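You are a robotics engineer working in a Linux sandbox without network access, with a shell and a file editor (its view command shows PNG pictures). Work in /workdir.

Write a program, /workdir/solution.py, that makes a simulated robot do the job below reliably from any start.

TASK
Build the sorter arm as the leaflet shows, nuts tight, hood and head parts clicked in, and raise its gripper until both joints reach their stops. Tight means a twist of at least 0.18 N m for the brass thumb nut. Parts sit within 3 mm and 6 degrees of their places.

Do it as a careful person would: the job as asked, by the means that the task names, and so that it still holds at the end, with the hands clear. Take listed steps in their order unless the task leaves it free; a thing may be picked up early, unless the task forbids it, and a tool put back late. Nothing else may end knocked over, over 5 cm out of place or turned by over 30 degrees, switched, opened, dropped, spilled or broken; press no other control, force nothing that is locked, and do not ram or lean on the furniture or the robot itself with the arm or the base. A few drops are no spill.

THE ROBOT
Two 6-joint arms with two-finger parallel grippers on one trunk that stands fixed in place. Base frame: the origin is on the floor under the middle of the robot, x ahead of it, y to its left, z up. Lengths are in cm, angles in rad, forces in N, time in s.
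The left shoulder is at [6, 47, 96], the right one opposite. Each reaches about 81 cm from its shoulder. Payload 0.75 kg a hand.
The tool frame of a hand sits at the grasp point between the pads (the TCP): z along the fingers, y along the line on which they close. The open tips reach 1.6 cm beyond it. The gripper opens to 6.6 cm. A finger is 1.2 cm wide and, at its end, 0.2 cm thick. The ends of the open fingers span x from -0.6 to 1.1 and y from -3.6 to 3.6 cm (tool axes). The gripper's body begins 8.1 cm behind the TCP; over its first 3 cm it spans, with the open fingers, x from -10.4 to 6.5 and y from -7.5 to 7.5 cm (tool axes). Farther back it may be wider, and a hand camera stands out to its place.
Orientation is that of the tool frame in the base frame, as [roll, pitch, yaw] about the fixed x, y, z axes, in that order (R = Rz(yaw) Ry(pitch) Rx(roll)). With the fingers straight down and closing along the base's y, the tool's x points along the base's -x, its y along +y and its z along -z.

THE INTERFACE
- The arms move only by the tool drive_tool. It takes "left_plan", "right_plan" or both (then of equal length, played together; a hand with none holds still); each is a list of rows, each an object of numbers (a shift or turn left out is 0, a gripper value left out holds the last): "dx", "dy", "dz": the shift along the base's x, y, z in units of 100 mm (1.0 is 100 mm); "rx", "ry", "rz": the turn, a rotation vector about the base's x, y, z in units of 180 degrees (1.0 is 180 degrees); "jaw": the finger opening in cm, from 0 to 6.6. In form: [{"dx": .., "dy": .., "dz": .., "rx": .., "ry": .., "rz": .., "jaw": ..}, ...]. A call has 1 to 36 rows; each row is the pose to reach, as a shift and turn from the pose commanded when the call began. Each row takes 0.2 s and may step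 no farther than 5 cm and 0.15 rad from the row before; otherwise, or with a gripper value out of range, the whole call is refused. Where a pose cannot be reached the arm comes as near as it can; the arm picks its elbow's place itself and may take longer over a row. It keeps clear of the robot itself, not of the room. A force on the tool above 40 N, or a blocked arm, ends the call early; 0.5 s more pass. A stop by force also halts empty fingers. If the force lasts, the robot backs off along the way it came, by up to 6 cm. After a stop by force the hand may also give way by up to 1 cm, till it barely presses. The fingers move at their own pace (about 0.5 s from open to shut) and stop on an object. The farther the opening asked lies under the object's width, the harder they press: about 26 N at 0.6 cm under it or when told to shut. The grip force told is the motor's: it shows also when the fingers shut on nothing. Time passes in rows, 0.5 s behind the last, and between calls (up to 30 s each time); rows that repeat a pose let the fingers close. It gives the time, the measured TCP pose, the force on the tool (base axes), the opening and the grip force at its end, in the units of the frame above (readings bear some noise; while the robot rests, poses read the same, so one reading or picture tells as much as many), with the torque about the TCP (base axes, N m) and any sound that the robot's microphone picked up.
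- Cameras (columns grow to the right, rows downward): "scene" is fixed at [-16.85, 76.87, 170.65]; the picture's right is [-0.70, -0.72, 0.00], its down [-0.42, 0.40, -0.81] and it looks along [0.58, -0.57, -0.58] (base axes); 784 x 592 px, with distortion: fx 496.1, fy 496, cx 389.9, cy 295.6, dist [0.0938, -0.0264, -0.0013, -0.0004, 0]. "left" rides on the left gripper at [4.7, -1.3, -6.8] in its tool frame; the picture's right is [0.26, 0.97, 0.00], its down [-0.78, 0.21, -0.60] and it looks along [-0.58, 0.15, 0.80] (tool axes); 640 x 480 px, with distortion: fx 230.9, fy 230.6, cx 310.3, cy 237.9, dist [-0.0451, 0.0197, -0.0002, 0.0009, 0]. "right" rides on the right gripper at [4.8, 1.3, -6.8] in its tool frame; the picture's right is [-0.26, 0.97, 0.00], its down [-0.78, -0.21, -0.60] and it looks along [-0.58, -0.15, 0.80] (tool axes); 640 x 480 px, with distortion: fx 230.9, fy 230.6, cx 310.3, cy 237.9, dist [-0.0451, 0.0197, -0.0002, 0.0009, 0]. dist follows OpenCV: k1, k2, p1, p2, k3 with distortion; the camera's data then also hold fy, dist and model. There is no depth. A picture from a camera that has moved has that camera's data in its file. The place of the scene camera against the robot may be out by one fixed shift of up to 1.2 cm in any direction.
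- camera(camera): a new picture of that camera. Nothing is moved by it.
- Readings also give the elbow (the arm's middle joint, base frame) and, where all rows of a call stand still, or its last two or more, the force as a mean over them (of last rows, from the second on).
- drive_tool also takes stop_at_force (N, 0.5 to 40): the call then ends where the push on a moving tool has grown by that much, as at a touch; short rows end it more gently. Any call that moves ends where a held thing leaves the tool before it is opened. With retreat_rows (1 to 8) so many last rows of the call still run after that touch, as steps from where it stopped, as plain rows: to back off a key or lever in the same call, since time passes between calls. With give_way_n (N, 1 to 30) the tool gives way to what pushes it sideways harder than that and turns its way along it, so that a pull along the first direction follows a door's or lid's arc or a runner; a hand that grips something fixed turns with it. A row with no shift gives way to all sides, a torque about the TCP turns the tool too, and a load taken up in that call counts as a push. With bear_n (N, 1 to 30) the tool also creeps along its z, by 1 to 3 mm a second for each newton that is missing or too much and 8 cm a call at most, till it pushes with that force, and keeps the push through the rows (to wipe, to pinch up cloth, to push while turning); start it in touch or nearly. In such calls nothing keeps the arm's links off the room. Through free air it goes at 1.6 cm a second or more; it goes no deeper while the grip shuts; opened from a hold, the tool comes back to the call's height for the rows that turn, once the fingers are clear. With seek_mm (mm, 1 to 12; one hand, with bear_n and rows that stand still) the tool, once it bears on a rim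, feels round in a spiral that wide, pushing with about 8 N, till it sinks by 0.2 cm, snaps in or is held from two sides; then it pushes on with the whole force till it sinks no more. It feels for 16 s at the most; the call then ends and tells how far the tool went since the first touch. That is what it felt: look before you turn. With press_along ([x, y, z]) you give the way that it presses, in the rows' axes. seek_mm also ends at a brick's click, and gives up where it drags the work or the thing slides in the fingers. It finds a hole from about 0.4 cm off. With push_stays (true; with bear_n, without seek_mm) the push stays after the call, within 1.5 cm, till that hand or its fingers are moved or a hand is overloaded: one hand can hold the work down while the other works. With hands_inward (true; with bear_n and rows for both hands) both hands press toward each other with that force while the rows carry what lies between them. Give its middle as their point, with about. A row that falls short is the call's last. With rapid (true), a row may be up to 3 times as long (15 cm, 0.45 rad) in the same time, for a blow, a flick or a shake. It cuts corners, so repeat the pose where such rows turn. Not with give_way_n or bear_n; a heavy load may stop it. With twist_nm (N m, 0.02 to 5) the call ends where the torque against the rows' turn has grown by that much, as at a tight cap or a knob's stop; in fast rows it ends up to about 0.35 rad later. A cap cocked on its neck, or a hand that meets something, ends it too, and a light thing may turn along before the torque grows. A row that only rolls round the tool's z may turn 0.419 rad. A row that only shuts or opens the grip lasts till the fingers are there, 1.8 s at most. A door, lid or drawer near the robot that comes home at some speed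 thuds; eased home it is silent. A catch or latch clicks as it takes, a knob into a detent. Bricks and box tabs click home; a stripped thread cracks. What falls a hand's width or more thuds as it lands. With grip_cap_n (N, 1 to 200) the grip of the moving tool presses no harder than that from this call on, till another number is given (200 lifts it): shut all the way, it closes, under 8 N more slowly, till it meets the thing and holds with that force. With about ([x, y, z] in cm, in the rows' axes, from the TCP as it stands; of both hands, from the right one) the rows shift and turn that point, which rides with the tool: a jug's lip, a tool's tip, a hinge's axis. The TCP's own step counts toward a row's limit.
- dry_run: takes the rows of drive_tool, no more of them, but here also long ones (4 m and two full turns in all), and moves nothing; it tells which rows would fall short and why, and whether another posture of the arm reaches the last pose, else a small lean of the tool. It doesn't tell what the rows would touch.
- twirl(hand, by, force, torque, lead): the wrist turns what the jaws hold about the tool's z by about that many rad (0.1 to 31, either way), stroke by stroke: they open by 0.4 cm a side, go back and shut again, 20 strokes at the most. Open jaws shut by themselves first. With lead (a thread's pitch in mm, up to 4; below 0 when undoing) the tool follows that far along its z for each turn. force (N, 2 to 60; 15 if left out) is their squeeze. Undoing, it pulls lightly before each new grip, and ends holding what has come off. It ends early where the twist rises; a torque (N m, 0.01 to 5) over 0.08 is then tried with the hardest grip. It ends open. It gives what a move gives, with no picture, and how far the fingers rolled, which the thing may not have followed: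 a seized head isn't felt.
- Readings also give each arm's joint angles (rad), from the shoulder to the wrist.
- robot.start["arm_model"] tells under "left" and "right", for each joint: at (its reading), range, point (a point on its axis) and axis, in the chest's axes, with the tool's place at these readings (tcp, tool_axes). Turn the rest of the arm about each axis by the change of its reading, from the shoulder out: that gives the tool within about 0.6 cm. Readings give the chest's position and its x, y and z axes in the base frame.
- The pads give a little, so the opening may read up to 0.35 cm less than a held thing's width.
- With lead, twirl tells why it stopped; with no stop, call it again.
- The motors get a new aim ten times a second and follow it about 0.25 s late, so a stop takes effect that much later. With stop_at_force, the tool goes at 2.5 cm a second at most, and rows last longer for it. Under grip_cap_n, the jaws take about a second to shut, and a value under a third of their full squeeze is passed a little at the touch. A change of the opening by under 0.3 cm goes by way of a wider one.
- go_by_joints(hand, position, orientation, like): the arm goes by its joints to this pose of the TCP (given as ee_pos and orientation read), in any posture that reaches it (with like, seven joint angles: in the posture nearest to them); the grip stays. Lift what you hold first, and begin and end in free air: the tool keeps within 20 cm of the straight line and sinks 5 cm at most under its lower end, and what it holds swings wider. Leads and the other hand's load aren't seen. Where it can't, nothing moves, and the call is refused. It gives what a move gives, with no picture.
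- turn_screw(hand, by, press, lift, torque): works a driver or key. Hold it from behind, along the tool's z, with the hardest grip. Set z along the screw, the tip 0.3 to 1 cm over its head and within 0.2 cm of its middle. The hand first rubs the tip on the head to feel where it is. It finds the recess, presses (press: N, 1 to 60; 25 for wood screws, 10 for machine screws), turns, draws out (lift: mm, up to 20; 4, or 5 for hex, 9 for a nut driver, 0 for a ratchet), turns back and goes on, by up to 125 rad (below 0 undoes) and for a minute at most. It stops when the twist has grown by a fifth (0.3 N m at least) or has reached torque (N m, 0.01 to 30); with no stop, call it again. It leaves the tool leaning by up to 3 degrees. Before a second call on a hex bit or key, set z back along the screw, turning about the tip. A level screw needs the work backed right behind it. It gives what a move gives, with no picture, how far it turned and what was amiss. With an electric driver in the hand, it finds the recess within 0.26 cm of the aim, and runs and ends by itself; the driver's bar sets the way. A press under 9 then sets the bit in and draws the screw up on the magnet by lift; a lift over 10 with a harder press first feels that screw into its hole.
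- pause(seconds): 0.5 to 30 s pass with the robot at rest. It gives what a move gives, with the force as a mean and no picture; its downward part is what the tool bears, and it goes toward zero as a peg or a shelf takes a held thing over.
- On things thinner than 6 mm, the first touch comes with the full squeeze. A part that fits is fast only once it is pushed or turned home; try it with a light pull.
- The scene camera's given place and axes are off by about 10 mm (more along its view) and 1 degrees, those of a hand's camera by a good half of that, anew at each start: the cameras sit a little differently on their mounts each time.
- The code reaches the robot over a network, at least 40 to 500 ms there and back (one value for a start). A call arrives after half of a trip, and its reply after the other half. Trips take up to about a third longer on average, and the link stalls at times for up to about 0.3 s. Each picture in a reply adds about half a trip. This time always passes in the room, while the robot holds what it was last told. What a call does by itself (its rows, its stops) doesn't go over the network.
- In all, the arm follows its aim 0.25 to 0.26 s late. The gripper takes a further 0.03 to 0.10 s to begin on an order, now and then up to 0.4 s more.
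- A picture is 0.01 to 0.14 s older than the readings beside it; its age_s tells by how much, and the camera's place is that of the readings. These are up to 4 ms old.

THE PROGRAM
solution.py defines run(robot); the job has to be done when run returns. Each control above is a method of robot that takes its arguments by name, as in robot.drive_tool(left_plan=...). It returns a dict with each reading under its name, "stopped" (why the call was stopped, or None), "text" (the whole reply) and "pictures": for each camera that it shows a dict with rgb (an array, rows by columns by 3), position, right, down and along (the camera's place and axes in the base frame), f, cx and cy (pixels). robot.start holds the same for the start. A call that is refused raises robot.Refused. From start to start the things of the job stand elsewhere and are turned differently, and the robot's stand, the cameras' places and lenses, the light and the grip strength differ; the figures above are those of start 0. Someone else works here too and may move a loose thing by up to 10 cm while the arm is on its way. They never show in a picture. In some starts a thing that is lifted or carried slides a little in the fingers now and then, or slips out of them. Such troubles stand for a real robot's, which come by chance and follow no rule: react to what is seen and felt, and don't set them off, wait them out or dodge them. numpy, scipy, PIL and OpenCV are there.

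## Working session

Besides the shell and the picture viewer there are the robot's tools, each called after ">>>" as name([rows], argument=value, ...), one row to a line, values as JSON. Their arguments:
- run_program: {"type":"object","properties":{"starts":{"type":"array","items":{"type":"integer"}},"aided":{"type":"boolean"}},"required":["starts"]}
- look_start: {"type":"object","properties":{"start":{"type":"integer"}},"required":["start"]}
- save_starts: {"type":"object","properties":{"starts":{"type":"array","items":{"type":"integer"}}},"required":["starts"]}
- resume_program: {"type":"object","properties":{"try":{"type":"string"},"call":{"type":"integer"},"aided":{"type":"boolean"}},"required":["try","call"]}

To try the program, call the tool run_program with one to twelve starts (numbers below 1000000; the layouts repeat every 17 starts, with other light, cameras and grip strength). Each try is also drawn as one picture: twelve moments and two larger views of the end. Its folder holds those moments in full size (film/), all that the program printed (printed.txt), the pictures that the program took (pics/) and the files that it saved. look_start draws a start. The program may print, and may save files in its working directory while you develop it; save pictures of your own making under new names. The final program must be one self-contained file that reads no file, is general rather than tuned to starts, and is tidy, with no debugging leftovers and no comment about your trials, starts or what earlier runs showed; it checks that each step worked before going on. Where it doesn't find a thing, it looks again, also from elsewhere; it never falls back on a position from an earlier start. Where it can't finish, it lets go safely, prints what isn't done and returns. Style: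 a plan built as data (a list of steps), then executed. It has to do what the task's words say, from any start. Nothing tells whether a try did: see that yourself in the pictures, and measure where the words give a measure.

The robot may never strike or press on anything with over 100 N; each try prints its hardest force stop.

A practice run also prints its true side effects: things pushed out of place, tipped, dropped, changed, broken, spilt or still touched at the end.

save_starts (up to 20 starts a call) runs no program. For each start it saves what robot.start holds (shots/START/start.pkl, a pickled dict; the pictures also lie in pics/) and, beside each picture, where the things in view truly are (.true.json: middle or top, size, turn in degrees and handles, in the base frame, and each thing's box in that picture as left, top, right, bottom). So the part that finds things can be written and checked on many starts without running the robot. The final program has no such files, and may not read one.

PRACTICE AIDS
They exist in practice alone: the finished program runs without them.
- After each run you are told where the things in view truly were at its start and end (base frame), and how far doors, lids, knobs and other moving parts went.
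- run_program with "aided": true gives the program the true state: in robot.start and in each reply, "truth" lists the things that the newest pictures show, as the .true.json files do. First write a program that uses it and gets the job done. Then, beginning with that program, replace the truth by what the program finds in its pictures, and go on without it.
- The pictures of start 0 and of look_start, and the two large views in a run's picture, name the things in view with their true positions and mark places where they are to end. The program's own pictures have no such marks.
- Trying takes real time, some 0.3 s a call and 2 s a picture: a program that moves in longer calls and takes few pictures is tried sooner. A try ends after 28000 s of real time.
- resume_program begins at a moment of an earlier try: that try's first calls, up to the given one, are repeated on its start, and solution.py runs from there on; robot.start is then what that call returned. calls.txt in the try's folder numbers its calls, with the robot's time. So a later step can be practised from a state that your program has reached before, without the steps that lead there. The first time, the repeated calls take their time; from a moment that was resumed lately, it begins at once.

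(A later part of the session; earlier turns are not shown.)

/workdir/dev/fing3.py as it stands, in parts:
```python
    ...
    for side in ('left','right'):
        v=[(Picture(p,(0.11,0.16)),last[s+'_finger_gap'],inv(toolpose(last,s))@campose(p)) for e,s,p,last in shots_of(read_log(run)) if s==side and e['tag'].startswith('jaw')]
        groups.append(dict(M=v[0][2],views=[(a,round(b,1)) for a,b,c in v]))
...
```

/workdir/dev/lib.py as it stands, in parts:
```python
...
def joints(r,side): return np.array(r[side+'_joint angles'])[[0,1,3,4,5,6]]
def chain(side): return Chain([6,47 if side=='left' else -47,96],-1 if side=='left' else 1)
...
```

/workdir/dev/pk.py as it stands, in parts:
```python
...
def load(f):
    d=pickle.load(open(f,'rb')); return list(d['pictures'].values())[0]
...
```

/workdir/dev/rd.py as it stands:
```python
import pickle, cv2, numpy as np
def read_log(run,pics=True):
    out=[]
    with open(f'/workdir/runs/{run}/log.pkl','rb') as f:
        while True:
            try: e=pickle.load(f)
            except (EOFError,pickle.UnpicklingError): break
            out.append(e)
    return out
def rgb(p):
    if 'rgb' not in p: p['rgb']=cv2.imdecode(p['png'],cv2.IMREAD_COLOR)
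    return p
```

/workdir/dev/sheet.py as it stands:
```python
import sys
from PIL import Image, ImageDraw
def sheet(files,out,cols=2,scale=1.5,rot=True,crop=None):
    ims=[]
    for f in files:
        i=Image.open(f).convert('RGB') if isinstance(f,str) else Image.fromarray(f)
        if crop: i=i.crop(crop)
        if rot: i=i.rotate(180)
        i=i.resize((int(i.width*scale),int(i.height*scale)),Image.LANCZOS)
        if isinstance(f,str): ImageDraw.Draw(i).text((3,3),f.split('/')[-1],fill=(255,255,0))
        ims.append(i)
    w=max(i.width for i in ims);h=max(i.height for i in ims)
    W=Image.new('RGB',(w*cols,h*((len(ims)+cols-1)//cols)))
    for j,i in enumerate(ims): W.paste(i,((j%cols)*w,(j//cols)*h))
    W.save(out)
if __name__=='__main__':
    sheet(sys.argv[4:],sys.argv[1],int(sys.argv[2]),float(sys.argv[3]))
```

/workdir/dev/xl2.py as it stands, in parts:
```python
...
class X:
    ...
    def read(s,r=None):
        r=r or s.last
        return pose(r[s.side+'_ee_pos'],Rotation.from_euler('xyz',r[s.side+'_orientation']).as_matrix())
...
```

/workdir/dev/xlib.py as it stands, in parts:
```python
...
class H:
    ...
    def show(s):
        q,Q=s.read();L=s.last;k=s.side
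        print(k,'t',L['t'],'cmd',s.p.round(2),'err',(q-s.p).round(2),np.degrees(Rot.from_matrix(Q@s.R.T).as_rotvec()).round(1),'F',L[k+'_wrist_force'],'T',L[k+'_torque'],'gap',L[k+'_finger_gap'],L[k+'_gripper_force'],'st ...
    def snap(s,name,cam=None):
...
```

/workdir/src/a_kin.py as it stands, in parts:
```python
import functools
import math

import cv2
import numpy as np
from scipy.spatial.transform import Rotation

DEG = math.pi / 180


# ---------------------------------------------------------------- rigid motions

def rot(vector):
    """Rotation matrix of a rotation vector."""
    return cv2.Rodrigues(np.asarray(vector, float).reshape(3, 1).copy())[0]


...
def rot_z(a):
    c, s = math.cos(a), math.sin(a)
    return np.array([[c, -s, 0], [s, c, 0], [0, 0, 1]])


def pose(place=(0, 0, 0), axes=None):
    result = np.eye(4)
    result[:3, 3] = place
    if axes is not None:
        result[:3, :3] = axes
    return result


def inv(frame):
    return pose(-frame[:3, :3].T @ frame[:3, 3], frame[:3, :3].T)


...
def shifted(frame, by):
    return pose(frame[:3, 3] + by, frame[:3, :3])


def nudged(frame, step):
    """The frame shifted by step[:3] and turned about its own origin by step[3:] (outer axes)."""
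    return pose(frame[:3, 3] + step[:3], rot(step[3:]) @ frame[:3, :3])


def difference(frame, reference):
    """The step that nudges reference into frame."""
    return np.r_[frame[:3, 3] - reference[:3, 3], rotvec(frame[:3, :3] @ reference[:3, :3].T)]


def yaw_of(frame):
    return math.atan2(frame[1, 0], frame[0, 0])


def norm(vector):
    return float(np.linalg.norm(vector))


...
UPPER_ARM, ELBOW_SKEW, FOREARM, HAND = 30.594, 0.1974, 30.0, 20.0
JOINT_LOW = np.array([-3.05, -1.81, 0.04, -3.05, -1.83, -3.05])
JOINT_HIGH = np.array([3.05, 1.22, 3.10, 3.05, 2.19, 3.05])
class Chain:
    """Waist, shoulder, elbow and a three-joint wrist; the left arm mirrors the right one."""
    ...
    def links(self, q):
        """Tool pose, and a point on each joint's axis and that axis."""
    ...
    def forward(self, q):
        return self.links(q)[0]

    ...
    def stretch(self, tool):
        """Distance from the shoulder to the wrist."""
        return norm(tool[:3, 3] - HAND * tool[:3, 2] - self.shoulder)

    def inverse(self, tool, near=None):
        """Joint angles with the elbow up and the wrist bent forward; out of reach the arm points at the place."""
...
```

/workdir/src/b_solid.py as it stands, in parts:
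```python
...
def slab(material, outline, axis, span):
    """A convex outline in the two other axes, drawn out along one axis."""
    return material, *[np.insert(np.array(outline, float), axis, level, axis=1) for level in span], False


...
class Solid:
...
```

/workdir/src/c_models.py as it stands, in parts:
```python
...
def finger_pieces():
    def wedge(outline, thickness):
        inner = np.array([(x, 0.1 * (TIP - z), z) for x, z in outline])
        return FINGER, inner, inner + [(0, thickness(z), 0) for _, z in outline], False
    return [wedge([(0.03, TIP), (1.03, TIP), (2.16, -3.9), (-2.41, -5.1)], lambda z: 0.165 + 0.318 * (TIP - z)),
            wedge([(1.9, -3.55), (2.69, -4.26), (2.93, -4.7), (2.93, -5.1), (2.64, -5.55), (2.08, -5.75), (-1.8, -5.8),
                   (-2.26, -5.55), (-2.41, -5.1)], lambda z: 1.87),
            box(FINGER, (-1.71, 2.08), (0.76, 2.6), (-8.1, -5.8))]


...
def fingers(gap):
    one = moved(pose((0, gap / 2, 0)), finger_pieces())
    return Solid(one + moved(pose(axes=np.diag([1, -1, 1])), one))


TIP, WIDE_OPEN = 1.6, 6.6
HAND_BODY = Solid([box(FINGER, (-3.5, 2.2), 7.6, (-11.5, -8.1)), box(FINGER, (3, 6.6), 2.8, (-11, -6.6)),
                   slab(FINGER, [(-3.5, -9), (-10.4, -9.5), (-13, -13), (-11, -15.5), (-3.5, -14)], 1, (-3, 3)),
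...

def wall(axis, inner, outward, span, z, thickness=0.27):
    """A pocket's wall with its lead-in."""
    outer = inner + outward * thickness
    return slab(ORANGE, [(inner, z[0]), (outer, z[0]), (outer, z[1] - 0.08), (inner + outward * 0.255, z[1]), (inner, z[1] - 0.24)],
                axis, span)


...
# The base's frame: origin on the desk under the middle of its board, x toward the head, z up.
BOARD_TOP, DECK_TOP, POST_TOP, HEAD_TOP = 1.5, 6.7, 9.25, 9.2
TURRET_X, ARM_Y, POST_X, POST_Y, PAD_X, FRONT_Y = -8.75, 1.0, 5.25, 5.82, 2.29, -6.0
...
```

View /workdir/v/a.png

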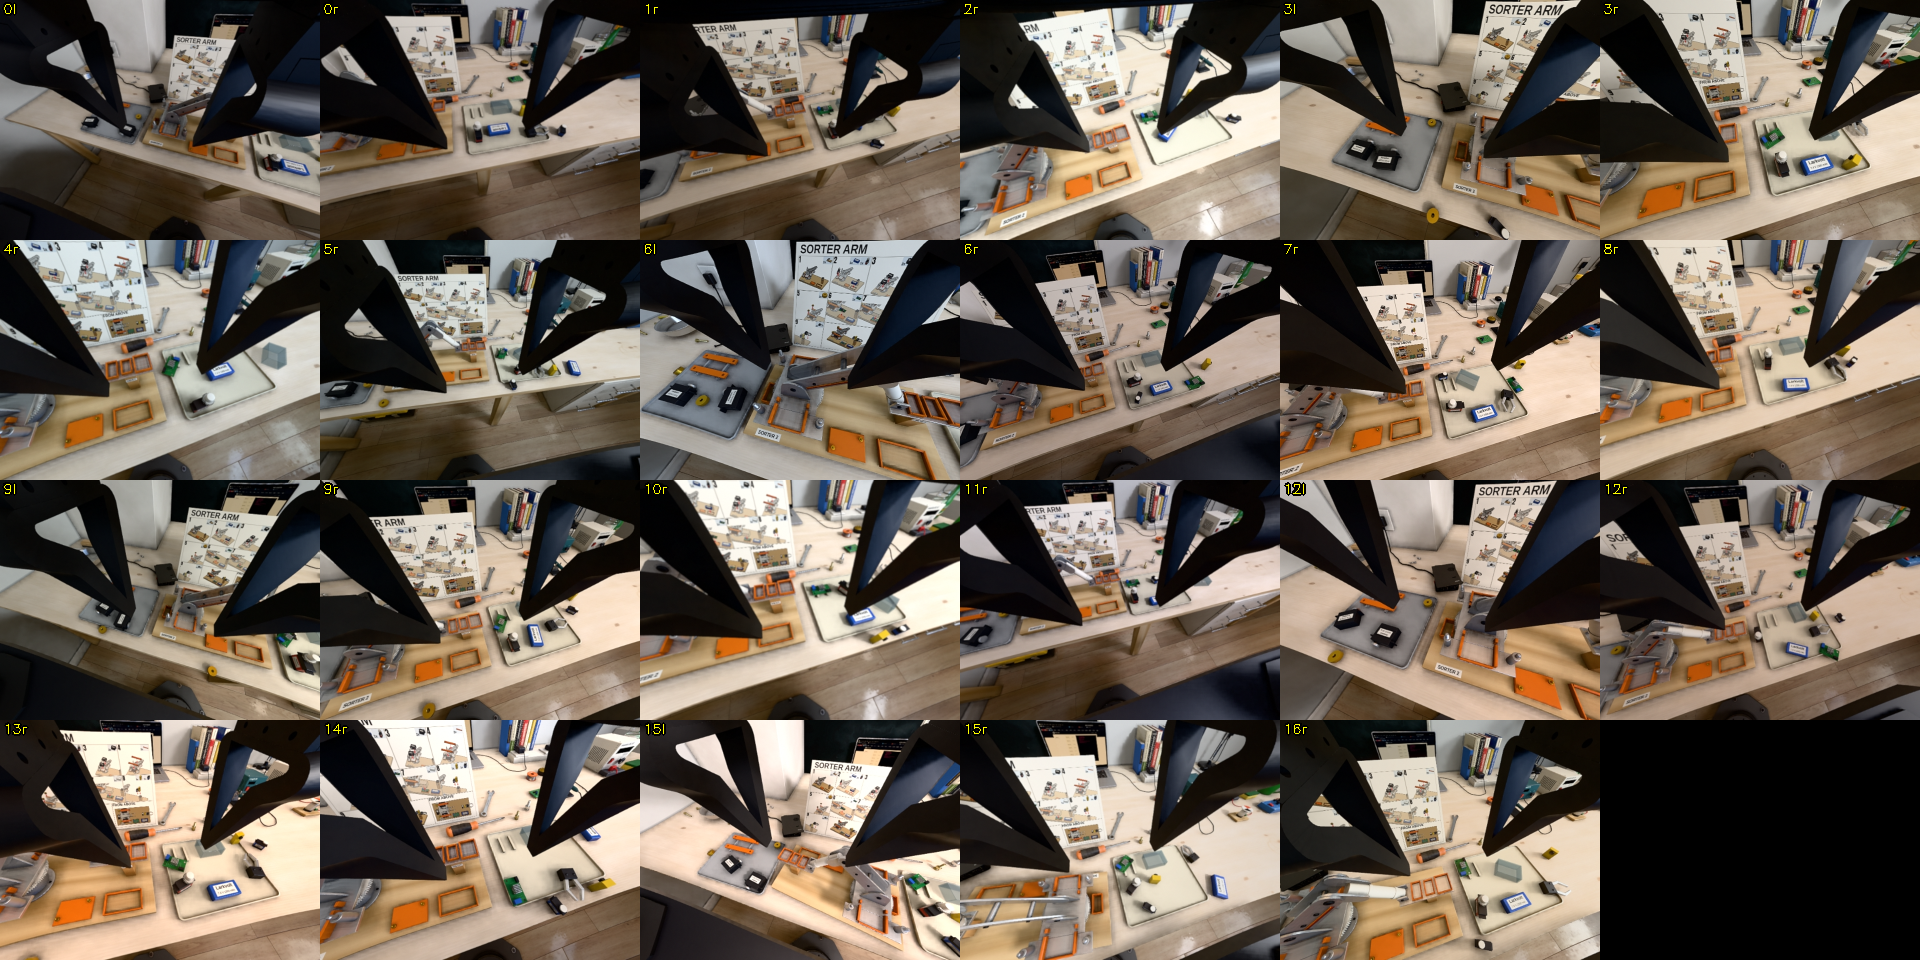

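```bash
cd /workdir
cd dev && cat an2.py an4.py | head -60; cat > lag1.py <<'E'
from lib import *
# replay commanded poses from logs
rows=[]
for run in ('007_start16','007_start4','008_start16','008_start4'):
    L=read_log(run); cmd={}; prev={}
    for e in L:
        r=e['r']
        if e['name']=='go_by_joints':
            s=e['kw']['hand']; cmd[s]=pose(e['kw']['position'],Rotation.from_euler('xyz',e['kw']['orientation']).as_matrix()); prev[s]=chain(s).inverse(cmd[s])
        if e['name']=='drive_tool':
            for s in ('left','right'):
                if s+'_plan' in e['kw'] and s in cmd:
                    w=e['kw'][s+'_plan'][-1]
                    cmd[s]=nudged(cmd[s],np.r_[[w[k]*10 for k in ('dx','dy','dz')],[w[k]*np.pi for k in ('rx','ry','rz')]])
                    q=chain(s).inverse(cmd[s]); rd=joints(r,s); d=q-prev[s]; prev[s]=q
                    if 'short' in r['text'] or r['stopped']: print(run,e['n'],'short'); cmd.pop(s); continue
                    if abs(d).max()>0.06: rows.append((run,s,e['tag'],q,d,rd-q))
for run,s,tag,q,d,e in rows:
    T,P,A=chain(s).links(q); h=np.linalg.norm((T[:3,3]-P[0])[:2]); hw=np.linalg.norm((P[3]-P[0])[:2]); he=np.linalg.norm((P[2]-P[0])[:2])
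    if tag!='rand': print(run[2:],s[0],tag[:5].ljust(5),f'{he:4.0f}{hw:4.0f}{h:4.0f}',np.round(d*1000).astype(int),np.round(e*1000).astype(int))
E
python lag1.py | head -70
```

```text
import sys; sys.path.insert(0,'../src')
from a_kin import *
from rd import *
from plot import *
ims=[]
for side,k in(('left',1),('right',2)):
    ch=Chain([6,47 if side=='left' else -47,96],-1 if side=='left' else 1)
    S=[]
    for run in ('007_start16','007_start4'):
        rec=pickle.load(open(f'../runs/{run}/rec.pkl','rb'))[:56]
        T=[pose(r[3][side+'_ee_pos'],Rotation.from_euler('xyz',r[3][side+'_orientation']).as_matrix()) for r in rec]
        S.append(np.array([ch.inverse(t)-rec[0][k] for t in T])*1e3)
    C=np.array([r[k]-rec[0][k] for r in rec])*1e3
    for j in range(6): ims.append(panel([C[:,j],S[0][:,j],S[1][:,j]],f'{side} q{j}'))
grid(ims,'../v/a.png')
from lib import *
ims=[]
for run in ('007_start16','007_start4'):
  rec=pickle.load(open(f'../runs/{run}/rec.pkl','rb'))
  for k,s in ((1,'left'),(2,'right')):
    C=np.array([r[k] for r in rec]); Q=np.array([np.array(r[3][s+'_joint angles'])[[0,1,3,4,5,6]] for r in rec])
    ch=Chain([6,47 if s=='left' else -47,96],-1 if s=='left' else 1)
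    Q2=np.array([ch.inverse(toolpose(r[3],s),q) for r,q in zip(rec,Q)])
    if run.endswith('16') or s=='right':
      for j in range(6): ims.append(panel([(C[:56,j]-C[0,j])*1000,(Q[:56,j]-C[0,j])*1000],f'{run} {s} j{j}',w=320,h=230))
      for j in range(6):
        d=np.diff(Q[55:,j]); ims.append(panel([(Q[56:,j]-C[56:,j])*1000],f'err vs move j{j}',w=320,h=200,x=d*1000,lines=False))
grid(ims,'../v/a.png',6)
print(rec[5][3]['text'])
7_start16 l          8  35  35 [-189  194   55    0 -249 -189] [-2 -2  5  2  6 -4]
7_start16 r         26  55  55 [  302   919 -1379     0   460   302] [-4  2 25  0 -8 -9]
7_start16 l          8  35  36 [ 25 -17 -57 -22  17 -81] [-1 27 12  1 -3  8]
7_start16 r         25  54  55 [ 25 -17 -57 -22  17 -81] [ 5 37  6  0  0  3]
7_start16 l          8  35  35 [-41  14  33  16   3  80] [ 8 13  1 -8 -1  0]
7_start16 r         26  55  55 [-41  14  33  16   3  80] [ -3  25  30  -1 -15  -5]
7_start16 l          9  35  34 [-28 -11  28  67  53  54] [ 4 17 -2 -6 -1 -2]
7_start16 r         26  55  54 [-28 -11  28  67  53  54] [ 2 24  8 -8 -6 -4]
7_start16 l          9  35  33 [ 16  11  38 -66  15 -59] [-3  6 -5  1  3  6]
7_start16 r         26  56  53 [ 16  11  38 -66  15 -59] [-3 14 17  3 -8 -3]
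7_start16 l          8  35  34 [  8 -20 -10  20 -61  36] [-3 26  5  1  5 -7]
7_start16 r         26  55  54 [  8 -20 -10  20 -61  36] [-4 34 -6 -1 13 -4]
7_start16 l          7  34  33 [-78 -46  23   2  37   3] [ 0 30  0  1 -6 -3]
7_start16 r         25  54  53 [-78 -46  23   2  37   3] [ -4  50 -13  -1   8  -7]
7_start16 l          8  35  34 [ 95  30 -13   7 -38  17] [-8  3 14  1  2 -5]
7_start16 r         26  55  55 [ 95  30 -13   7 -38  17] [-1 15  4 -3  4 -1]
7_start16 l         19  44  44 [-160  392 -281  -16 -109 -161] [ 0  6  2  3 14  4]
7_start16 r         16  41  41 [-895 -458 1284  -16 -824 -895] [  0  42 -16   5   9   2]
7_start16 l jaw0.    1  31  31 [ 347 -612  128    0  483  347] [-5 29 -2  2 -5 -3]
7_start16 r jaw0.    3  27  27 [ 661 -636  143    0  493  661] [  4  27 -13  -2   2   2]
7_start16 l cross   16  46  46 [ 725  496 -710    0  214  725] [  2  -1  26   2 -10  -3]
7_start16 r cross    1  28  43 [  319    70    89  1188  -724 -1927] [ -4   1   1 -12   0   5]
7_start16 r cross    7  22  34 [-365 -216  185   -4  342 -130] [  8  20  -7  -9 -11  10]
7_start16 l cross   16  46  46 [    0     0     0     0     0 -1571] [ 2 12  5 -2  1  0]
7_start16 r cross    1  28  43 [ 365  216 -185    4 -342  130] [ -5   3  17 -13   5  -2]
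7_start16 r cross    7  22  34 [-365 -216  185   -4  342 -130] [ 18  11   5  -8 -20  10]
7_start16 l cross   16  46  46 [   0    0    0    0    0 3142] [ 0 12  6  2  3 -5]
7_start16 r cross    1  28  43 [ 365  216 -185    4 -342  130] [ -4  10  10 -12   2   1]
7_start16 r cross    7  22  34 [-365 -216  185   -4  342 -130] [ 13  22  -4  -8 -16   6]
7_start4 l          8  35  35 [-189  194   55    0 -249 -189] [-2  3 -5 -2 10 -1]
7_start4 r         26  55  55 [  302   919 -1379     0   460   302] [  1  22 -11   0  13  -4]
7_start4 l          8  35  36 [ 25 -17 -57 -22  17 -81] [-3 27 10  1 -1  3]
7_start4 r         25  54  55 [ 25 -17 -57 -22  17 -81] [  1  27  31   5 -14   5]
7_start4 l          8  35  35 [-41  14  33  16   3  80] [ -1  12  -1   1  -3 -11]
7_start4 r         26  55  55 [-41  14  33  16   3  80] [  2  13  39  -3 -19   0]
7_start4 l          9  35  34 [-28 -11  28  67  53  54] [ 2 19 -2 -6 -4 -1]
7_start4 r         26  55  54 [-28 -11  28  67  53  54] [-1 43 -6 -1  6  0]
7_start4 l          9  35  33 [ 16  11  38 -66  15 -59] [-3  8 -5  3  0 -1]
7_start4 r         26  56  53 [ 16  11  38 -66  15 -59] [-2 30 -9  5 -1  6]
7_start4 l          8  35  34 [  8 -20 -10  20 -61  36] [-1 26  6 -2 -2  0]
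7_start4 r         26  55  54 [  8 -20 -10  20 -61  36] [ -1  50 -12  -1  15  -4]
7_start4 l          7  34  33 [-78 -46  23   2  37   3] [ 3 26 -2 -1 -3  4]
7_start4 r         25  54  53 [-78 -46  23   2  37   3] [-2 36  2 -1 -3 -3]
7_start4 l          8  35  34 [ 95  30 -13   7 -38  17] [-1  5 12 -1  2  1]
7_start4 r         26  55  55 [ 95  30 -13   7 -38  17] [ 1 17  1  1  4  1]
7_start4 l         19  44  44 [-160  392 -281  -16 -109 -161] [ 2  1 23  3 -4  7]
7_start4 r         16  41  41 [-895 -458 1284  -16 -824 -895] [-2 37 -6  2  2 -4]
7_start4 l jaw0.    1  31  31 [ 347 -612  128    0  483  347] [-3 30 -9  0  0 -6]
7_start4 r jaw0.    3  27  27 [ 661 -636  143    0  493  661] [ -8  17  -2   3   2 -10]
7_start4 l cross   16  46  46 [ 725  496 -710    0  214  725] [-2  6  6  3  6 -9]
7_start4 r cross    1  28  43 [  319    70    89  1188  -724 -1927] [ -7   6  -6 -15   9   7]
7_start4 r cross    7  22  34 [-365 -216  185   -4  342 -130] [ 15  22  -6  -6 -14   6]
7_start4 l cross   16  46  46 [    0     0     0     0     0 -1571] [-2 12  5 -3  6  7]
7_start4 r cross    1  28  43 [ 365  216 -185    4 -342  130] [ -2  12   5 -12   5   5]
7_start4 r cross    7  22  34 [-365 -216  185   -4  342 -130] [ 4 20 -4 -6 -6  3]
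7_start4 l cross   16  46  46 [   0    0    0    0    0 3142] [ 2 13 10 -2 -4 -7]
7_start4 r cross    1  28  43 [ 365  216 -185    4 -342  130] [  3   1  10 -17   2  14]
7_start4 r cross    7  22  34 [-365 -216  185   -4  342 -130] [  8  11  -6 -11  -4  13]
8_start16 l         12  41  41 [ 264  356 -232    0 -124  264] [-3 -2 19  0  7 -8]
8_start16 l         14  41  41 [   0   70  177    0 -247    0] [-3  3 -2  0  8 -6]
8_start16 l desc    12  41  41 [   0  -51 -102    0  152    0] [ -1  30  11   3  -5 -10]
8_start16 l desc    13  41  41 [   0   39   84    0 -122    0] [ -1   1   2   3   4 -10]
8_start16 l desc    12  41  41 [   0  -51 -102    0  152    0] [ -1  31  11   3  -5 -10]
8_start16 l desc    13  41  41 [   0   39   84    0 -122    0] [ -1   1   2   3   4 -10]
8_start16 l desc    12  41  41 [   0  -51 -102    0  152    0] [ -3  28  19   3 -10  -8]
8_start16 l desc    13  41  41 [   0   39   84    0 -122    0] [-1  5  0  3  2 -8]
8_start16 l desc    12  41  41 [   0  -51 -102    0  152    0] [-3 35  9  3 -7 -8]
8_start16 l desc    13  41  41 [   0   39   84    0 -122    0] [-3 10 -3  3  2 -8]
8_start16 l desc    12  41  41 [   0  -51 -102    0  152    0] [ -3  33  18   3 -14  -8]
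8_start16 l desc    13  41  41 [   0   39   84    0 -122    0] [-3  1  5  3  0 -8]
```

```bash
cd /workdir && python - <<'E'
import re
p='src/c_models.py'; s=open(p).read()
a=s.index('HAND_BODY = Solid('); b=s.index('def wall(')
s=s[:a]+'''HAND_BODY = Solid([box(FINGER, (-1.9, 2.4), 7.6, (-11.2, -8.1)), box(FINGER, (4.2, 6.5), 2.2, (-9.6, -7.0)),
                   box(FINGER, (1.7, 6.0), 2.0, (-13.5, -9.6)), box(FINGER, (-7.0, 1.7), 1.8, (-15.0, -11.2)),
                   slab(FINGER, [(-8.4, -10.0), (-10.4, -10.4), (-12.7, -13.0), (-11.0, -15.5), (-6.3, -15.0), (-6.3, -11.4)], 1, (-2.4, 2.4)),
                   peg(FINGER, 0, 0, (-24, -15), 4.2, 8)])


'''+s[b:]
s=s.replace('''            box(FINGER, (-1.71, 2.08), (0.76, 2.6), (-8.1, -5.8))]''','''            box(FINGER, (-1.71, 2.08), (0.76, 2.6), (-8.1, -5.8))]''')
open(p,'w').write(s)
p='src/a_kin.py'; s=open(p).read()
s=s.replace('''import functools
import math
''','''import functools
import itertools
import math
from dataclasses import dataclass
''').replace('''DEG = math.pi / 180
''','''DEG = math.pi / 180
UP = np.array([0, 0, 1.0])
DOWN = np.diag([-1.0, 1.0, -1.0])
''')
s=s.replace('''def nudged(frame, step):''','''def raised(frame, height):
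    return shifted(frame, height * UP)


def nudged(frame, step):''')
s=s.replace('''def norm(vector):''','''def tilt_of(frame):
    return math.acos(max(-1.0, min(1.0, frame[2, 2])))


def norm(vector):''')
open(p,'w').write(s)
E
cat > src/e_arm.py <<'E'


# ---------------------------------------------------------------- the arms

class Trouble(Exception):
    """A step didn't go as planned."""


class Arm:
    """One arm. Poses are those of the true fingers; errors holds what the joint readings leave out:
    six joint offsets, a shift of the shoulder and a shift of the tool."""

    FRICTION = np.array([0.002, 0.011, 0.006, 0.002, 0.003, 0.003])
    MAX_STRETCH = 60.25

    def __init__(self, robot, side):
        self.robot, self.side = robot, side
        self.sign = 1 if side == 'left' else -1
        self.chain = Chain((6, 47 * self.sign, 96), -self.sign)
        self.errors = np.zeros(12)
        self.held = None
        self.take(robot.start)
        self.resume()
        data = robot.start['pictures'][side]
        left, _, right = np.linalg.svd(np.array([data['right'], data['down'], data['along']], float).T)
        self.mount = inv(self.reading) @ pose(data['position'], left @ right)

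    def take(self, reply):
        def value(name):
            return reply[f'{self.side}_{name}']
        self.reply = reply
        self.reading = pose(value('ee_pos'), Rotation.from_euler('xyz', value('orientation')).as_matrix())
        self.angles = self.chain.inverse(self.reading, np.array(value('joint angles'))[[0, 1, 3, 4, 5, 6]])
        self.gap, self.squeeze = value('finger_gap'), value('gripper_force')

    def resume(self):
        """Takes the reading as the aim, where the commanded pose isn't known."""
        self.aim, self.sense = self.angles, np.zeros(6)
        self.order = self.order_for(self.aim)
        self.command = self.chain.forward(self.order)

    def order_for(self, angles):
        """The joint order that brings the readings to these angles, against sag and friction."""
        reach = norm((self.chain.forward(angles)[:3, 3] - self.chain.shoulder)[:2])
        order = angles + self.FRICTION * self.sense - (0, 0.00047 * reach, 0.005, 0, 0, 0)
        order[2] = max(order[2], ELBOW_SKEW + 0.06)
        return order

    def tool_at(self, angles, errors=None):
        errors = self.errors if errors is None else errors
        return shifted(self.chain.forward(angles + errors[:6]), errors[6:9]) @ pose(errors[9:])

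    @property
    def tool(self):
        return self.tool_at(self.angles)

    def angles_for(self, tool):
        """The readings at which the fingers have this pose, or None if it is out of reach."""
        tool = shifted(tool @ pose(-self.errors[9:]), -self.errors[6:9])
        angles = self.chain.inverse(tool) - self.errors[:6]
        bend = angles[2] - ELBOW_SKEW
        inside = (angles > JOINT_LOW).all() and (angles < JOINT_HIGH).all() and angles[4] > 0.15 and bend > 0.13
        return angles if inside and self.chain.stretch(tool) < self.MAX_STRETCH else None

    def rows_through(self, orders, pace):
        """Poses that lead through the joint orders in steps of at most pace (cm)."""
        poses, last = [], self.order
        for order in orders:
            for count in itertools.count(1):
                leg = [self.chain.forward(q) for q in np.linspace(last, order, count + 1)]
                steps = [difference(b, a) for a, b in zip(leg, leg[1:])]
                if all(norm(step[:3]) < pace and norm(step[3:]) < min(0.125, 0.06 * pace) for step in steps):
                    break
            poses += leg[1:]
            last = order
        return poses

    def send(self, poses, jaw=None, **options):
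        """Plays the poses; gives the reason if the robot stopped on the way."""
        for first in range(0, len(poses), 36):
            rows = []
            for goal in poses[first:first + 36]:
                step = difference(goal, self.command) / (10, 10, 10, math.pi, math.pi, math.pi)
                rows.append(dict(zip(('dx', 'dy', 'dz', 'rx', 'ry', 'rz'), step.tolist()), **({} if jaw is None else {'jaw': jaw})))
            self.take(self.robot.drive_tool(**{self.side + '_plan': rows}, **options))
            self.command = goal
            if self.reply['stopped']:
                self.resume()
                return self.reply['stopped']
        return None

    def follow(self, path, pace=3.0, learn=0.7, jaw=None, **options):
        """Drives the readings along a path of joint angles. In free air the remaining error is learnt."""
        orders = []
        for angles in path:
            self.sense = np.where(np.abs(angles - self.aim) > 0.0015, np.sign(angles - self.aim), self.sense)
            self.aim = angles
            orders.append(self.order_for(angles))
        poses = self.rows_through(orders, pace)
        offset = difference(self.command, self.chain.forward(self.order))
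        poses = [nudged(goal, offset * max(0.0, 1 - (k + 1) / min(len(poses), 4))) for k, goal in enumerate(poses)]
        self.order = orders[-1]
        stopped = self.send(poses + poses[-1:], jaw, **options)
        if not stopped:
            self.command = nudged(self.command, learn * difference(self.reading, self.chain.forward(self.aim)))
        return stopped

    def line(self, *goals):
        """Joint angles along straight lines from the aim through the goals."""
        path, last = [], self.tool_at(self.aim)
        for goal in goals:
            step = difference(goal, last)
            count = int(max(norm(step[:3]) / 1.2, norm(step[3:]) / 0.1)) + 1
            path += [self.angles_for(nudged(last, step * (k + 1) / count)) for k in range(count)]
            last = goal
        if path[-1] is None:
            raise Trouble(f'the {self.side} arm does not reach')
        return [angles for angles in path if angles is not None]

    def glide(self, *goals, pace=1.25, **options):
        return self.follow(self.line(*goals), pace, **options)

    def settle(self, goal, tolerance=0.06, tries=4, rise=0.8):
        """Comes down on the goal again and again, so that friction acts alike, till the fingers are there."""
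        for _ in range(tries):
            error = difference(self.tool, goal)
            if norm(error[:2]) < tolerance and abs(error[2]) < 2.5 * tolerance and norm(error[3:]) < 0.012:
                break
            stopped = self.glide(raised(goal, rise), goal)
            if stopped:
                raise Trouble(stopped)

    def grip(self, jaw, **options):
        self.send([self.command] * 3, float(min(jaw, WIDE_OPEN)), **options)


class Calibration:
    """A Kalman filter over both arms' errors and the base's place (x, y, z, yaw), fed with sightings of the base."""

    ARM_SPREAD = [0.02, 0.02, 0.02, 0.05, 0.05, 0.05, 0.5, 0.5, 0.5, 0.1, 0.1, 0.1]
    WOBBLE = np.array([0.08, 0.08, 0.08, 0.003, 0.003, 0.003])

    def __init__(self, arms):
        self.arms = arms
        self.state = np.r_[np.zeros(24), 0, 0, DESK, 0]
        self.covariance = np.diag(np.r_[self.ARM_SPREAD, self.ARM_SPREAD, 1, 1, 1, 1] ** 2)

    def base(self, state=None):
        x, y, z, yaw = (self.state if state is None else state)[24:]
        return pose((x, y, z), rot_z(yaw))

    def restart_base(self, frame):
        for index, value, spread in ((24, frame[0, 3], 10), (25, frame[1, 3], 10), (27, yaw_of(frame), 0.5)):
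            self.state[index] = value
            self.covariance[index] = self.covariance[:, index] = 0
            self.covariance[index, index] = spread ** 2

    def update(self, arm, angles, fit):
        first = 12 * self.arms.index(arm)

        def misfit(values):
            eye = arm.tool_at(angles, values[first:first + 12]) @ pose(values[28:31], rot(values[31:])) @ arm.mount
            return difference(inv(fit.hinge) @ inv(eye) @ self.base(values[:28]) @ inv(fit.frame) @ fit.hinge, np.eye(4))

        start = values = np.r_[self.state, np.zeros(6)]
        covariance = np.diag(np.r_[np.zeros(24), 0.02, 0.02, 0, 0.0005, self.WOBBLE] ** 2)
        covariance[:28, :28] += self.covariance
        for _ in range(3):
            error = misfit(values)
            slopes = np.array([(misfit(values + 1e-5 * axis) - error) / 1e-5 for axis in np.eye(34)]).T
            gain = covariance @ slopes.T @ np.linalg.inv(slopes @ covariance @ slopes.T + 4 * np.linalg.inv(fit.information))
            values = start - gain @ (error + slopes @ (start - values))
        self.state, self.covariance = values[:28], (covariance - gain @ slopes @ covariance)[:28, :28]
        for number, each in enumerate(self.arms):
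            each.errors = self.state[12 * number:12 * number + 12]
E
python - <<'E'
p='/workdir/src/e_arm.py'; s=open(p).read()
a=s.index("        offset = difference(self.command, self.chain.forward(self.order))"); b=s.index("        self.order = orders[-1]")
s=s[:a]+s[b:]
open(p,'w').write(s)
p='/workdir/src/c_models.py'; s=open(p).read()
s=s.replace("BOARD_TOP, DECK_TOP, POST_TOP, HEAD_TOP = 1.5, 6.7, 9.25, 9.2","DESK, BOARD_TOP, DECK_TOP, POST_TOP, HEAD_TOP = 75.0, 1.5, 6.7, 9.25, 9.2")
open(p,'w').write(s)
E
cd dev; python - <<'E'
from lib import *
import numpy as np
P=[]
for s in range(17):
    r=pickle.load(open(f'../shots/{s}/start.pkl','rb')); P.append(r['left_ee_pos']+r['right_ee_pos']+r['left_orientation'])
print(np.min(P,0),np.max(P,0))
for run in ('003_start0','004_start16','005_start16','006_start16'):
    print(open(f'../runs/{run}/printed.txt').read()[:1200])
E
cat fing3.py | head -50
```

```text
[ 26.1    9.76  97.62  26.2  -24.59  97.58   3.13  -0.01   3.14] [ 42.4   30.54 110.46  38.69  -6.36 109.76   3.14  -0.01   3.14]
/workdir/runs/003_start0 ['.link', 'solution.py', 'printed.txt', 'pics']
['Refused', 'start']
right t 2.2 cmd [ 35. -35. 105.] err [ 0.31  0.26 -0.06] [ 0.3  0.4 -0.1] F [3.1, 1.5, 1.4] T [0.03, -0.11, -0.01] gap 6.58 0.0 stop None pics []
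t: 2.2
left_ee_pos: [30.98, 17.01, 108.54]
left_orientation: [3.129, -0.011, 3.138]
left_wrist_force: [-1.2, 0.5, -0.6]
left_torque: [-0.09, -0.02, 0.0]
left_finger_gap: 6.61
left_gripper_force: 0.0
left_joint angles: [0.876, 0.122, 0.0, 1.333, 0.002, 1.702, 0.873]
left_elbow: [11.73, 39.52, 125.24]
right_ee_pos: [35.31, -34.74, 104.94]
right_orientation: [3.137, -0.007, 3.14]
right_wrist_force: [3.1, 1.5, 1.4]
right_torque: [0.03, -0.11, -0.01]
right_finger_gap: 6.58
right_gripper_force: 0.0
right_joint angles: [0.391, -0.134, 0.0, 1.758, 0.007, 1.522, 0.393]
right_elbow: [7.52, -46.28, 126.24]
right joints allow a turn about the tool's z of: [2.618, -3.316]
chest position: [0.0, -0.02, 96.01]
chest axes: [[1.0, 0.0, 0.0], [0.0, 1.0, 0.0], [0.0, 0.0, 1.0]]
dict_keys(['stopped', 'text', 't', 'left_ee_pos', 'left_orientation', 'left_wrist_force', 'left_torque', 'left_finger_gap', 'left_gripper_force', 'left_joint angles', 'left_elbow', 'right_ee_p
right t 2.4 cmd [ 30. -35. 108.] err [0.18 0.25 0.44] [ 0.7 -0.1 -0.1] F [3.2, 1.4, 0.9] T [-0.02, -0.08, -0.02] gap 6.59 0.1 stop None pics []
left t 4.5 cmd [ 42.   18.5 110. ] err [ 0.18 -0.17 -0.57] [ 0.7  1.  -0.1] F [2.1, -2.7, 0.7] T [0.02, 0.03, 0.03] gap 6.58 0.0 stop None pics []
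tip clearance 4.430721087122185
left t 7.2 cmd [64.25 19.8  99.26] err [-0.24  0.31 -0.49] [ 0.1  0.7 -0.1] F [-3.7, 2.2, -0.6] T [0.06, 0.04, 0.04] gap 6.58 0.1 stop None pics []
tip clearance 4.430721087122185
left t 9.3 cmd [64.25 10.3  99.26] err [-0.1   0.09 -0.23] [-0.   0.2 -0.6] F [-6.2, 4.7, -0.6] T [0.01, -0.05, -0.04] gap 6.58 0.1 stop None pics []
tip clearance 4.575419011031992
left t 11.0 cmd [59.97 10.3  92.7 ] err [-0.06  0.18 -1.98] [ 1.1  1.1 -0.2] F [5.2, -5.5, -0.7] T [0.05, 0.08, 0.03] gap 6.58 0.0 stop None pics []
tip clearance 4.575419011031992
left t 13.0 cmd [59.97 19.8  92.7 ] err [ 0.    0.   -1.49] [ 0.8  1.3 -0.1] F [4.3, -3.0, -0.6] T [0.05, 0.04, 0.07] gap 6.58 0.0 stop None pics []
tip clearance 4.500879742070293
left t 14.7 cmd [56.51 19.8  86.83] err [-0.03 -0.08  0.62] [-0.4 -0.8 -0.6] F [0.2, 0.9, 1.5] T [-0.05, -0.05, -0.02] gap 6.58 0.1 stop None pics []
tip
right t 2.4 cmd [ 30. -35. 108.] err [0.18 0.23 0.38] [ 0.7 -0.1 -0.1] F [3.2, 1.3, 0.9] T [-0.02, -0.08, -0.02] gap 6.59 0.1 stop None pics []
left t 4.3 cmd [ 38.41   7.4  105.08] err [ 0.18 -0.06 -0.06] [ 0.1  0.1 -0.1] F [-3.9, 4.7, -2.7] T [-0.1, -0.06, -0.03] gap 6.58 0.0 stop None pics []
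left t 6.3 cmd [40.11 16.4  99.11] err [ 0.15 -0.15 -0.87] [0.8 0.9 0.3] F [4.1, -3.2, 1.3] T [0.06, 0.05, 0.0] gap 6.58 0.0 stop None pics []
left t 8.8 cmd [36.17 18.27 98.37] err [ 0.14 -0.03 -0.44] [-0.   1.3  0.6] F [3.4, -2.0, -0.5] T [0.1, 0.04, 0.0] gap 6.58 0.1 stop None pics []
left t 11.3 cmd [38.8  17.53 96.52] err [-0.15  0.18  0.1 ] [ 0.1  1.4 -0.1] F [-2.3, 2.2, -1.1] T [-0.02, -0.1, 0.05] gap 6.58 0.0 stop None pics []
left t 13.1 cmd [38.8 21.8 90.2] err [ 0.04  0.06 -0.32] [ 0.4  2.2 -0.2] F [2.9, -1.6, -0.3] T [0.03, 0.06, -0.03] gap 6.58 0.0 stop None pics []
left t 15.6 cmd [31.23 20.21 90.4 ] err [ 0.04  0.21 -0.1 ] [-0.   0.8 -0.3] F [3.7, -2.0, -1.3] T [0.04, 0.04, -0.02] gap 6.58 0.1 stop None pics []
left t 18.2 cmd [29.4 16.4 90.4] err [-0.09  0.42  0.32] [-0.1 -0.4 -0.3] F [-0.9, 1.8, -0.9] T [-0.07, 0.0, -0.01] gap 6.58 0.0 stop None pics []
left t 20.1 cmd [33.
right t 2.4 cmd [ 30. -35. 100.] err [-0.09  0.19  0.38] [ 0.3  0.2 -0.1] F [3.2, 1.4, 0.7] T [-0.07, 0.08, -0.02] gap 6.59 0.1 stop None pics []
left t 4.7 cmd [ 30.  40. 100.] err [ 0.25 -0.13  0.42] [-0.4  0.1  0.2] F [2.1, -0.5, 0.1] T [-0.03, -0.1, -0.02] gap 6.58 0.0 stop None pics []
left t 54.9 cmd [ 30.  40. 100.] err [ 0.13  0.01 -0.29] [ 0.2  1.7 -2.2] F [-0.9, 0.1, -1.9] T [-0.05, -0.05, 0.03] gap 6.58 0.2 stop None pics []
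right t 157.1 cmd [ 30. -35. 108.] err [ -5.25  18.66 -23.77] [ -17.    -3.7 -130.6] F [-0.5, 0.1, -0.9] T [0.11, 0.0, -0.02] gap 6.59 0.0 stop None pics []

from lib import *
P=dict(ty=0.0,sl=0.1,t0=0.0,t1=0.98,bx=-2.38,px=2.05,o0=0.18,o1=0.25,bc=2.1,bz=-5.1,br=0.75,b0=1.85,b1=0.2,k0=-1.7,k1=2.05,ky=2.65,cz=-5.1)
def one(p):
    def wedge(outline, thickness):
        inner = np.array([(x, p['ty']+p['sl'] * (TIP - z), z) for x, z in outline])
        return FINGER, inner, inner + [(0, thickness(z), 0) for _, z in outline], False
    arc=[(p['bc']+p['br']*math.cos(a),p['bz']+p['br']*math.sin(a)) for a in np.array([45,15,-15,-50,-90])*DEG]
    return [wedge([(p['t0'],TIP),(p['t1'],TIP),(p['px'],-3.9),(2.0,-5.8),(-1.8,-5.8),(p['bx']+0.15,-5.55),(p['bx'],-5.1)],lambda z:p['o0']+p['o1']*(TIP-z)),
        wedge([(arc[0][0]-1,arc[0][1]+1)]+arc,lambda z:p['b0']+p['b1']*(-5.1-z)),
        box(FINGER,(p['k0'],p['k1']),(0.77,p['ky']),(-8.1,-5.8))]
def make(p,gap):
    a=moved(pose((0,gap/2,0)),one(p)); return a+moved(pose(axes=np.diag([1,-1,1])),a)
groups=[]
for n in range(17):
    r=pickle.load(open(f'../shots/{n}/start.pkl','rb'))
    for s in ('left','right'):
        p=r['pictures'][s]; groups.append(dict(M=inv(toolpose(r,s))@campose(p),views=[(Picture(p,(0.11,0.16)),6.6)]))
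for run in ('007_start16','007_start4'):
    for side in ('left','right'):
        v=[(Picture(p,(0.11,0.16)),last[s+'_finger_gap'],inv(toolpose(last,s))@campose(p)) for e,s,p,last in shots_of(read_log(run)) if s==side and e['tag'].startswith('jaw')]
        groups.append(dict(M=v[0][2],views=[(a,round(b,1)) for a,b,c in v]))
S=Solid(make(P,6.6))
for g in groups:
    M=g['M']
    fs=[Fit(g['views'][0][0],S,inv(shifted(M,(dx,0,dz))),inv(M),[.6,.6,.6,.005,.005,.005],search=36,reaches=(12,10,8,5,3)) for dx in(-.4,.4) for dz in (-.7,0,.7)]
    g['frame']=max(fs,key=lambda f:f.score).frame
names=[n for n in P if n not in('cz',)]; p0=np.array([P[n] for n in names])
for it,reach in enumerate([8,8,6,6,5,4,4,3,3,3,2,2,2]):
    A=np.eye(len(names))/0.2**2; b=(p0-np.array([P[n] for n in names]))/0.2**2; back=[];rs=[]
    S={gap:Solid(make(P,gap)) for g in groups for _,gap in g['views']}
    dC=np.array([(np.concatenate([np.r_[p[1],p[2]] for p in make({**P,n:P[n]+1e-3},6.6)])-S[6.6].corners)/1e-3 for n in names])
    for g in groups:
        W=np.diag(1/np.array([.45]*3+[.006]*3)**2); d0=difference(g['frame']@g['M'],pose()); H=W.copy(); gg=-W@d0; B=np.zeros((6,len(names)))
        for pic,gap in g['views']:
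            o=Outline(pic,S[gap],g['frame'],(),4); off,q=o.measure(pic,g['frame'],reach)
            Pc=apply(g['frame'],o.points); al=(ideal_of(Pc)*o.normal).sum(1); rate=np.c_[o.normal,-al]*(pic.focal/Pc[:,2:]); Jv=np.c_[rate,np.cross(Pc,rate)]; e=S[gap].edges[o.edge]
            dP=dC[:,e[:,0]]*(1-o.share)[:,None]+dC[:,e[:,1]]*o.share[:,None]; Jp=np.einsum('knj,nj->nk',dP,rate@g['frame'][:3,:3])
            w=0.1*q/(1+(off/(0.4*reach))**2)**2; rs.append(off[q>.3]); H+=(Jv.T*w)@Jv; B+=(Jv.T*w)@Jp; gg+=(Jv.T*w)@off; A+=(Jp.T*w)@Jp; b+=(Jp.T*w)@off
        Hi=np.linalg.inv(H); A-=B.T@Hi@B; b-=B.T@Hi@gg; back.append((Hi,B,gg))
    d=np.linalg.solve(A,b)
    for n,x in zip(names,d): P[n]+=x
    for g,(Hi,B,gg) in zip(groups,back): g['frame']=nudged(pose(),Hi@(gg-B@d))@g['frame']
    print(it,np.median(abs(np.concatenate(rs))).round(2),len(np.concatenate(rs)),end=' | ')
print('\n',{k:round(float(v),3) for k,v in P.items()})
D=np.array([difference(inv(g['frame']),g['M']) for g in groups]); print(D.mean(0)*[1,1,1,57,57,57],D.std(0)*[1,1,1,57,57,57]); print(D[-4:]*[1,1,1,57,57,57],D[8:10]*[1,1,1,57,57,57])
ims=[]
for g,k in [(groups[i],0) for i in (0,3,4,10,20,21)]+[(groups[-4],2),(groups[-3],3),(groups[-1],4)]:
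    pic,gap=g['views'][k]; f=Fit(pic,Solid(make(P,gap)),g['frame'],pose(),[1e-3]*3+[1e-5]*3,reaches=(2,))
    ims.append(label(overlay(pic,[fitdots(f)],k=1,crop=(0,120,640,480),turn=False),f'{f.score:.2f}'))
grid(ims,'../v/a.png',3)
```

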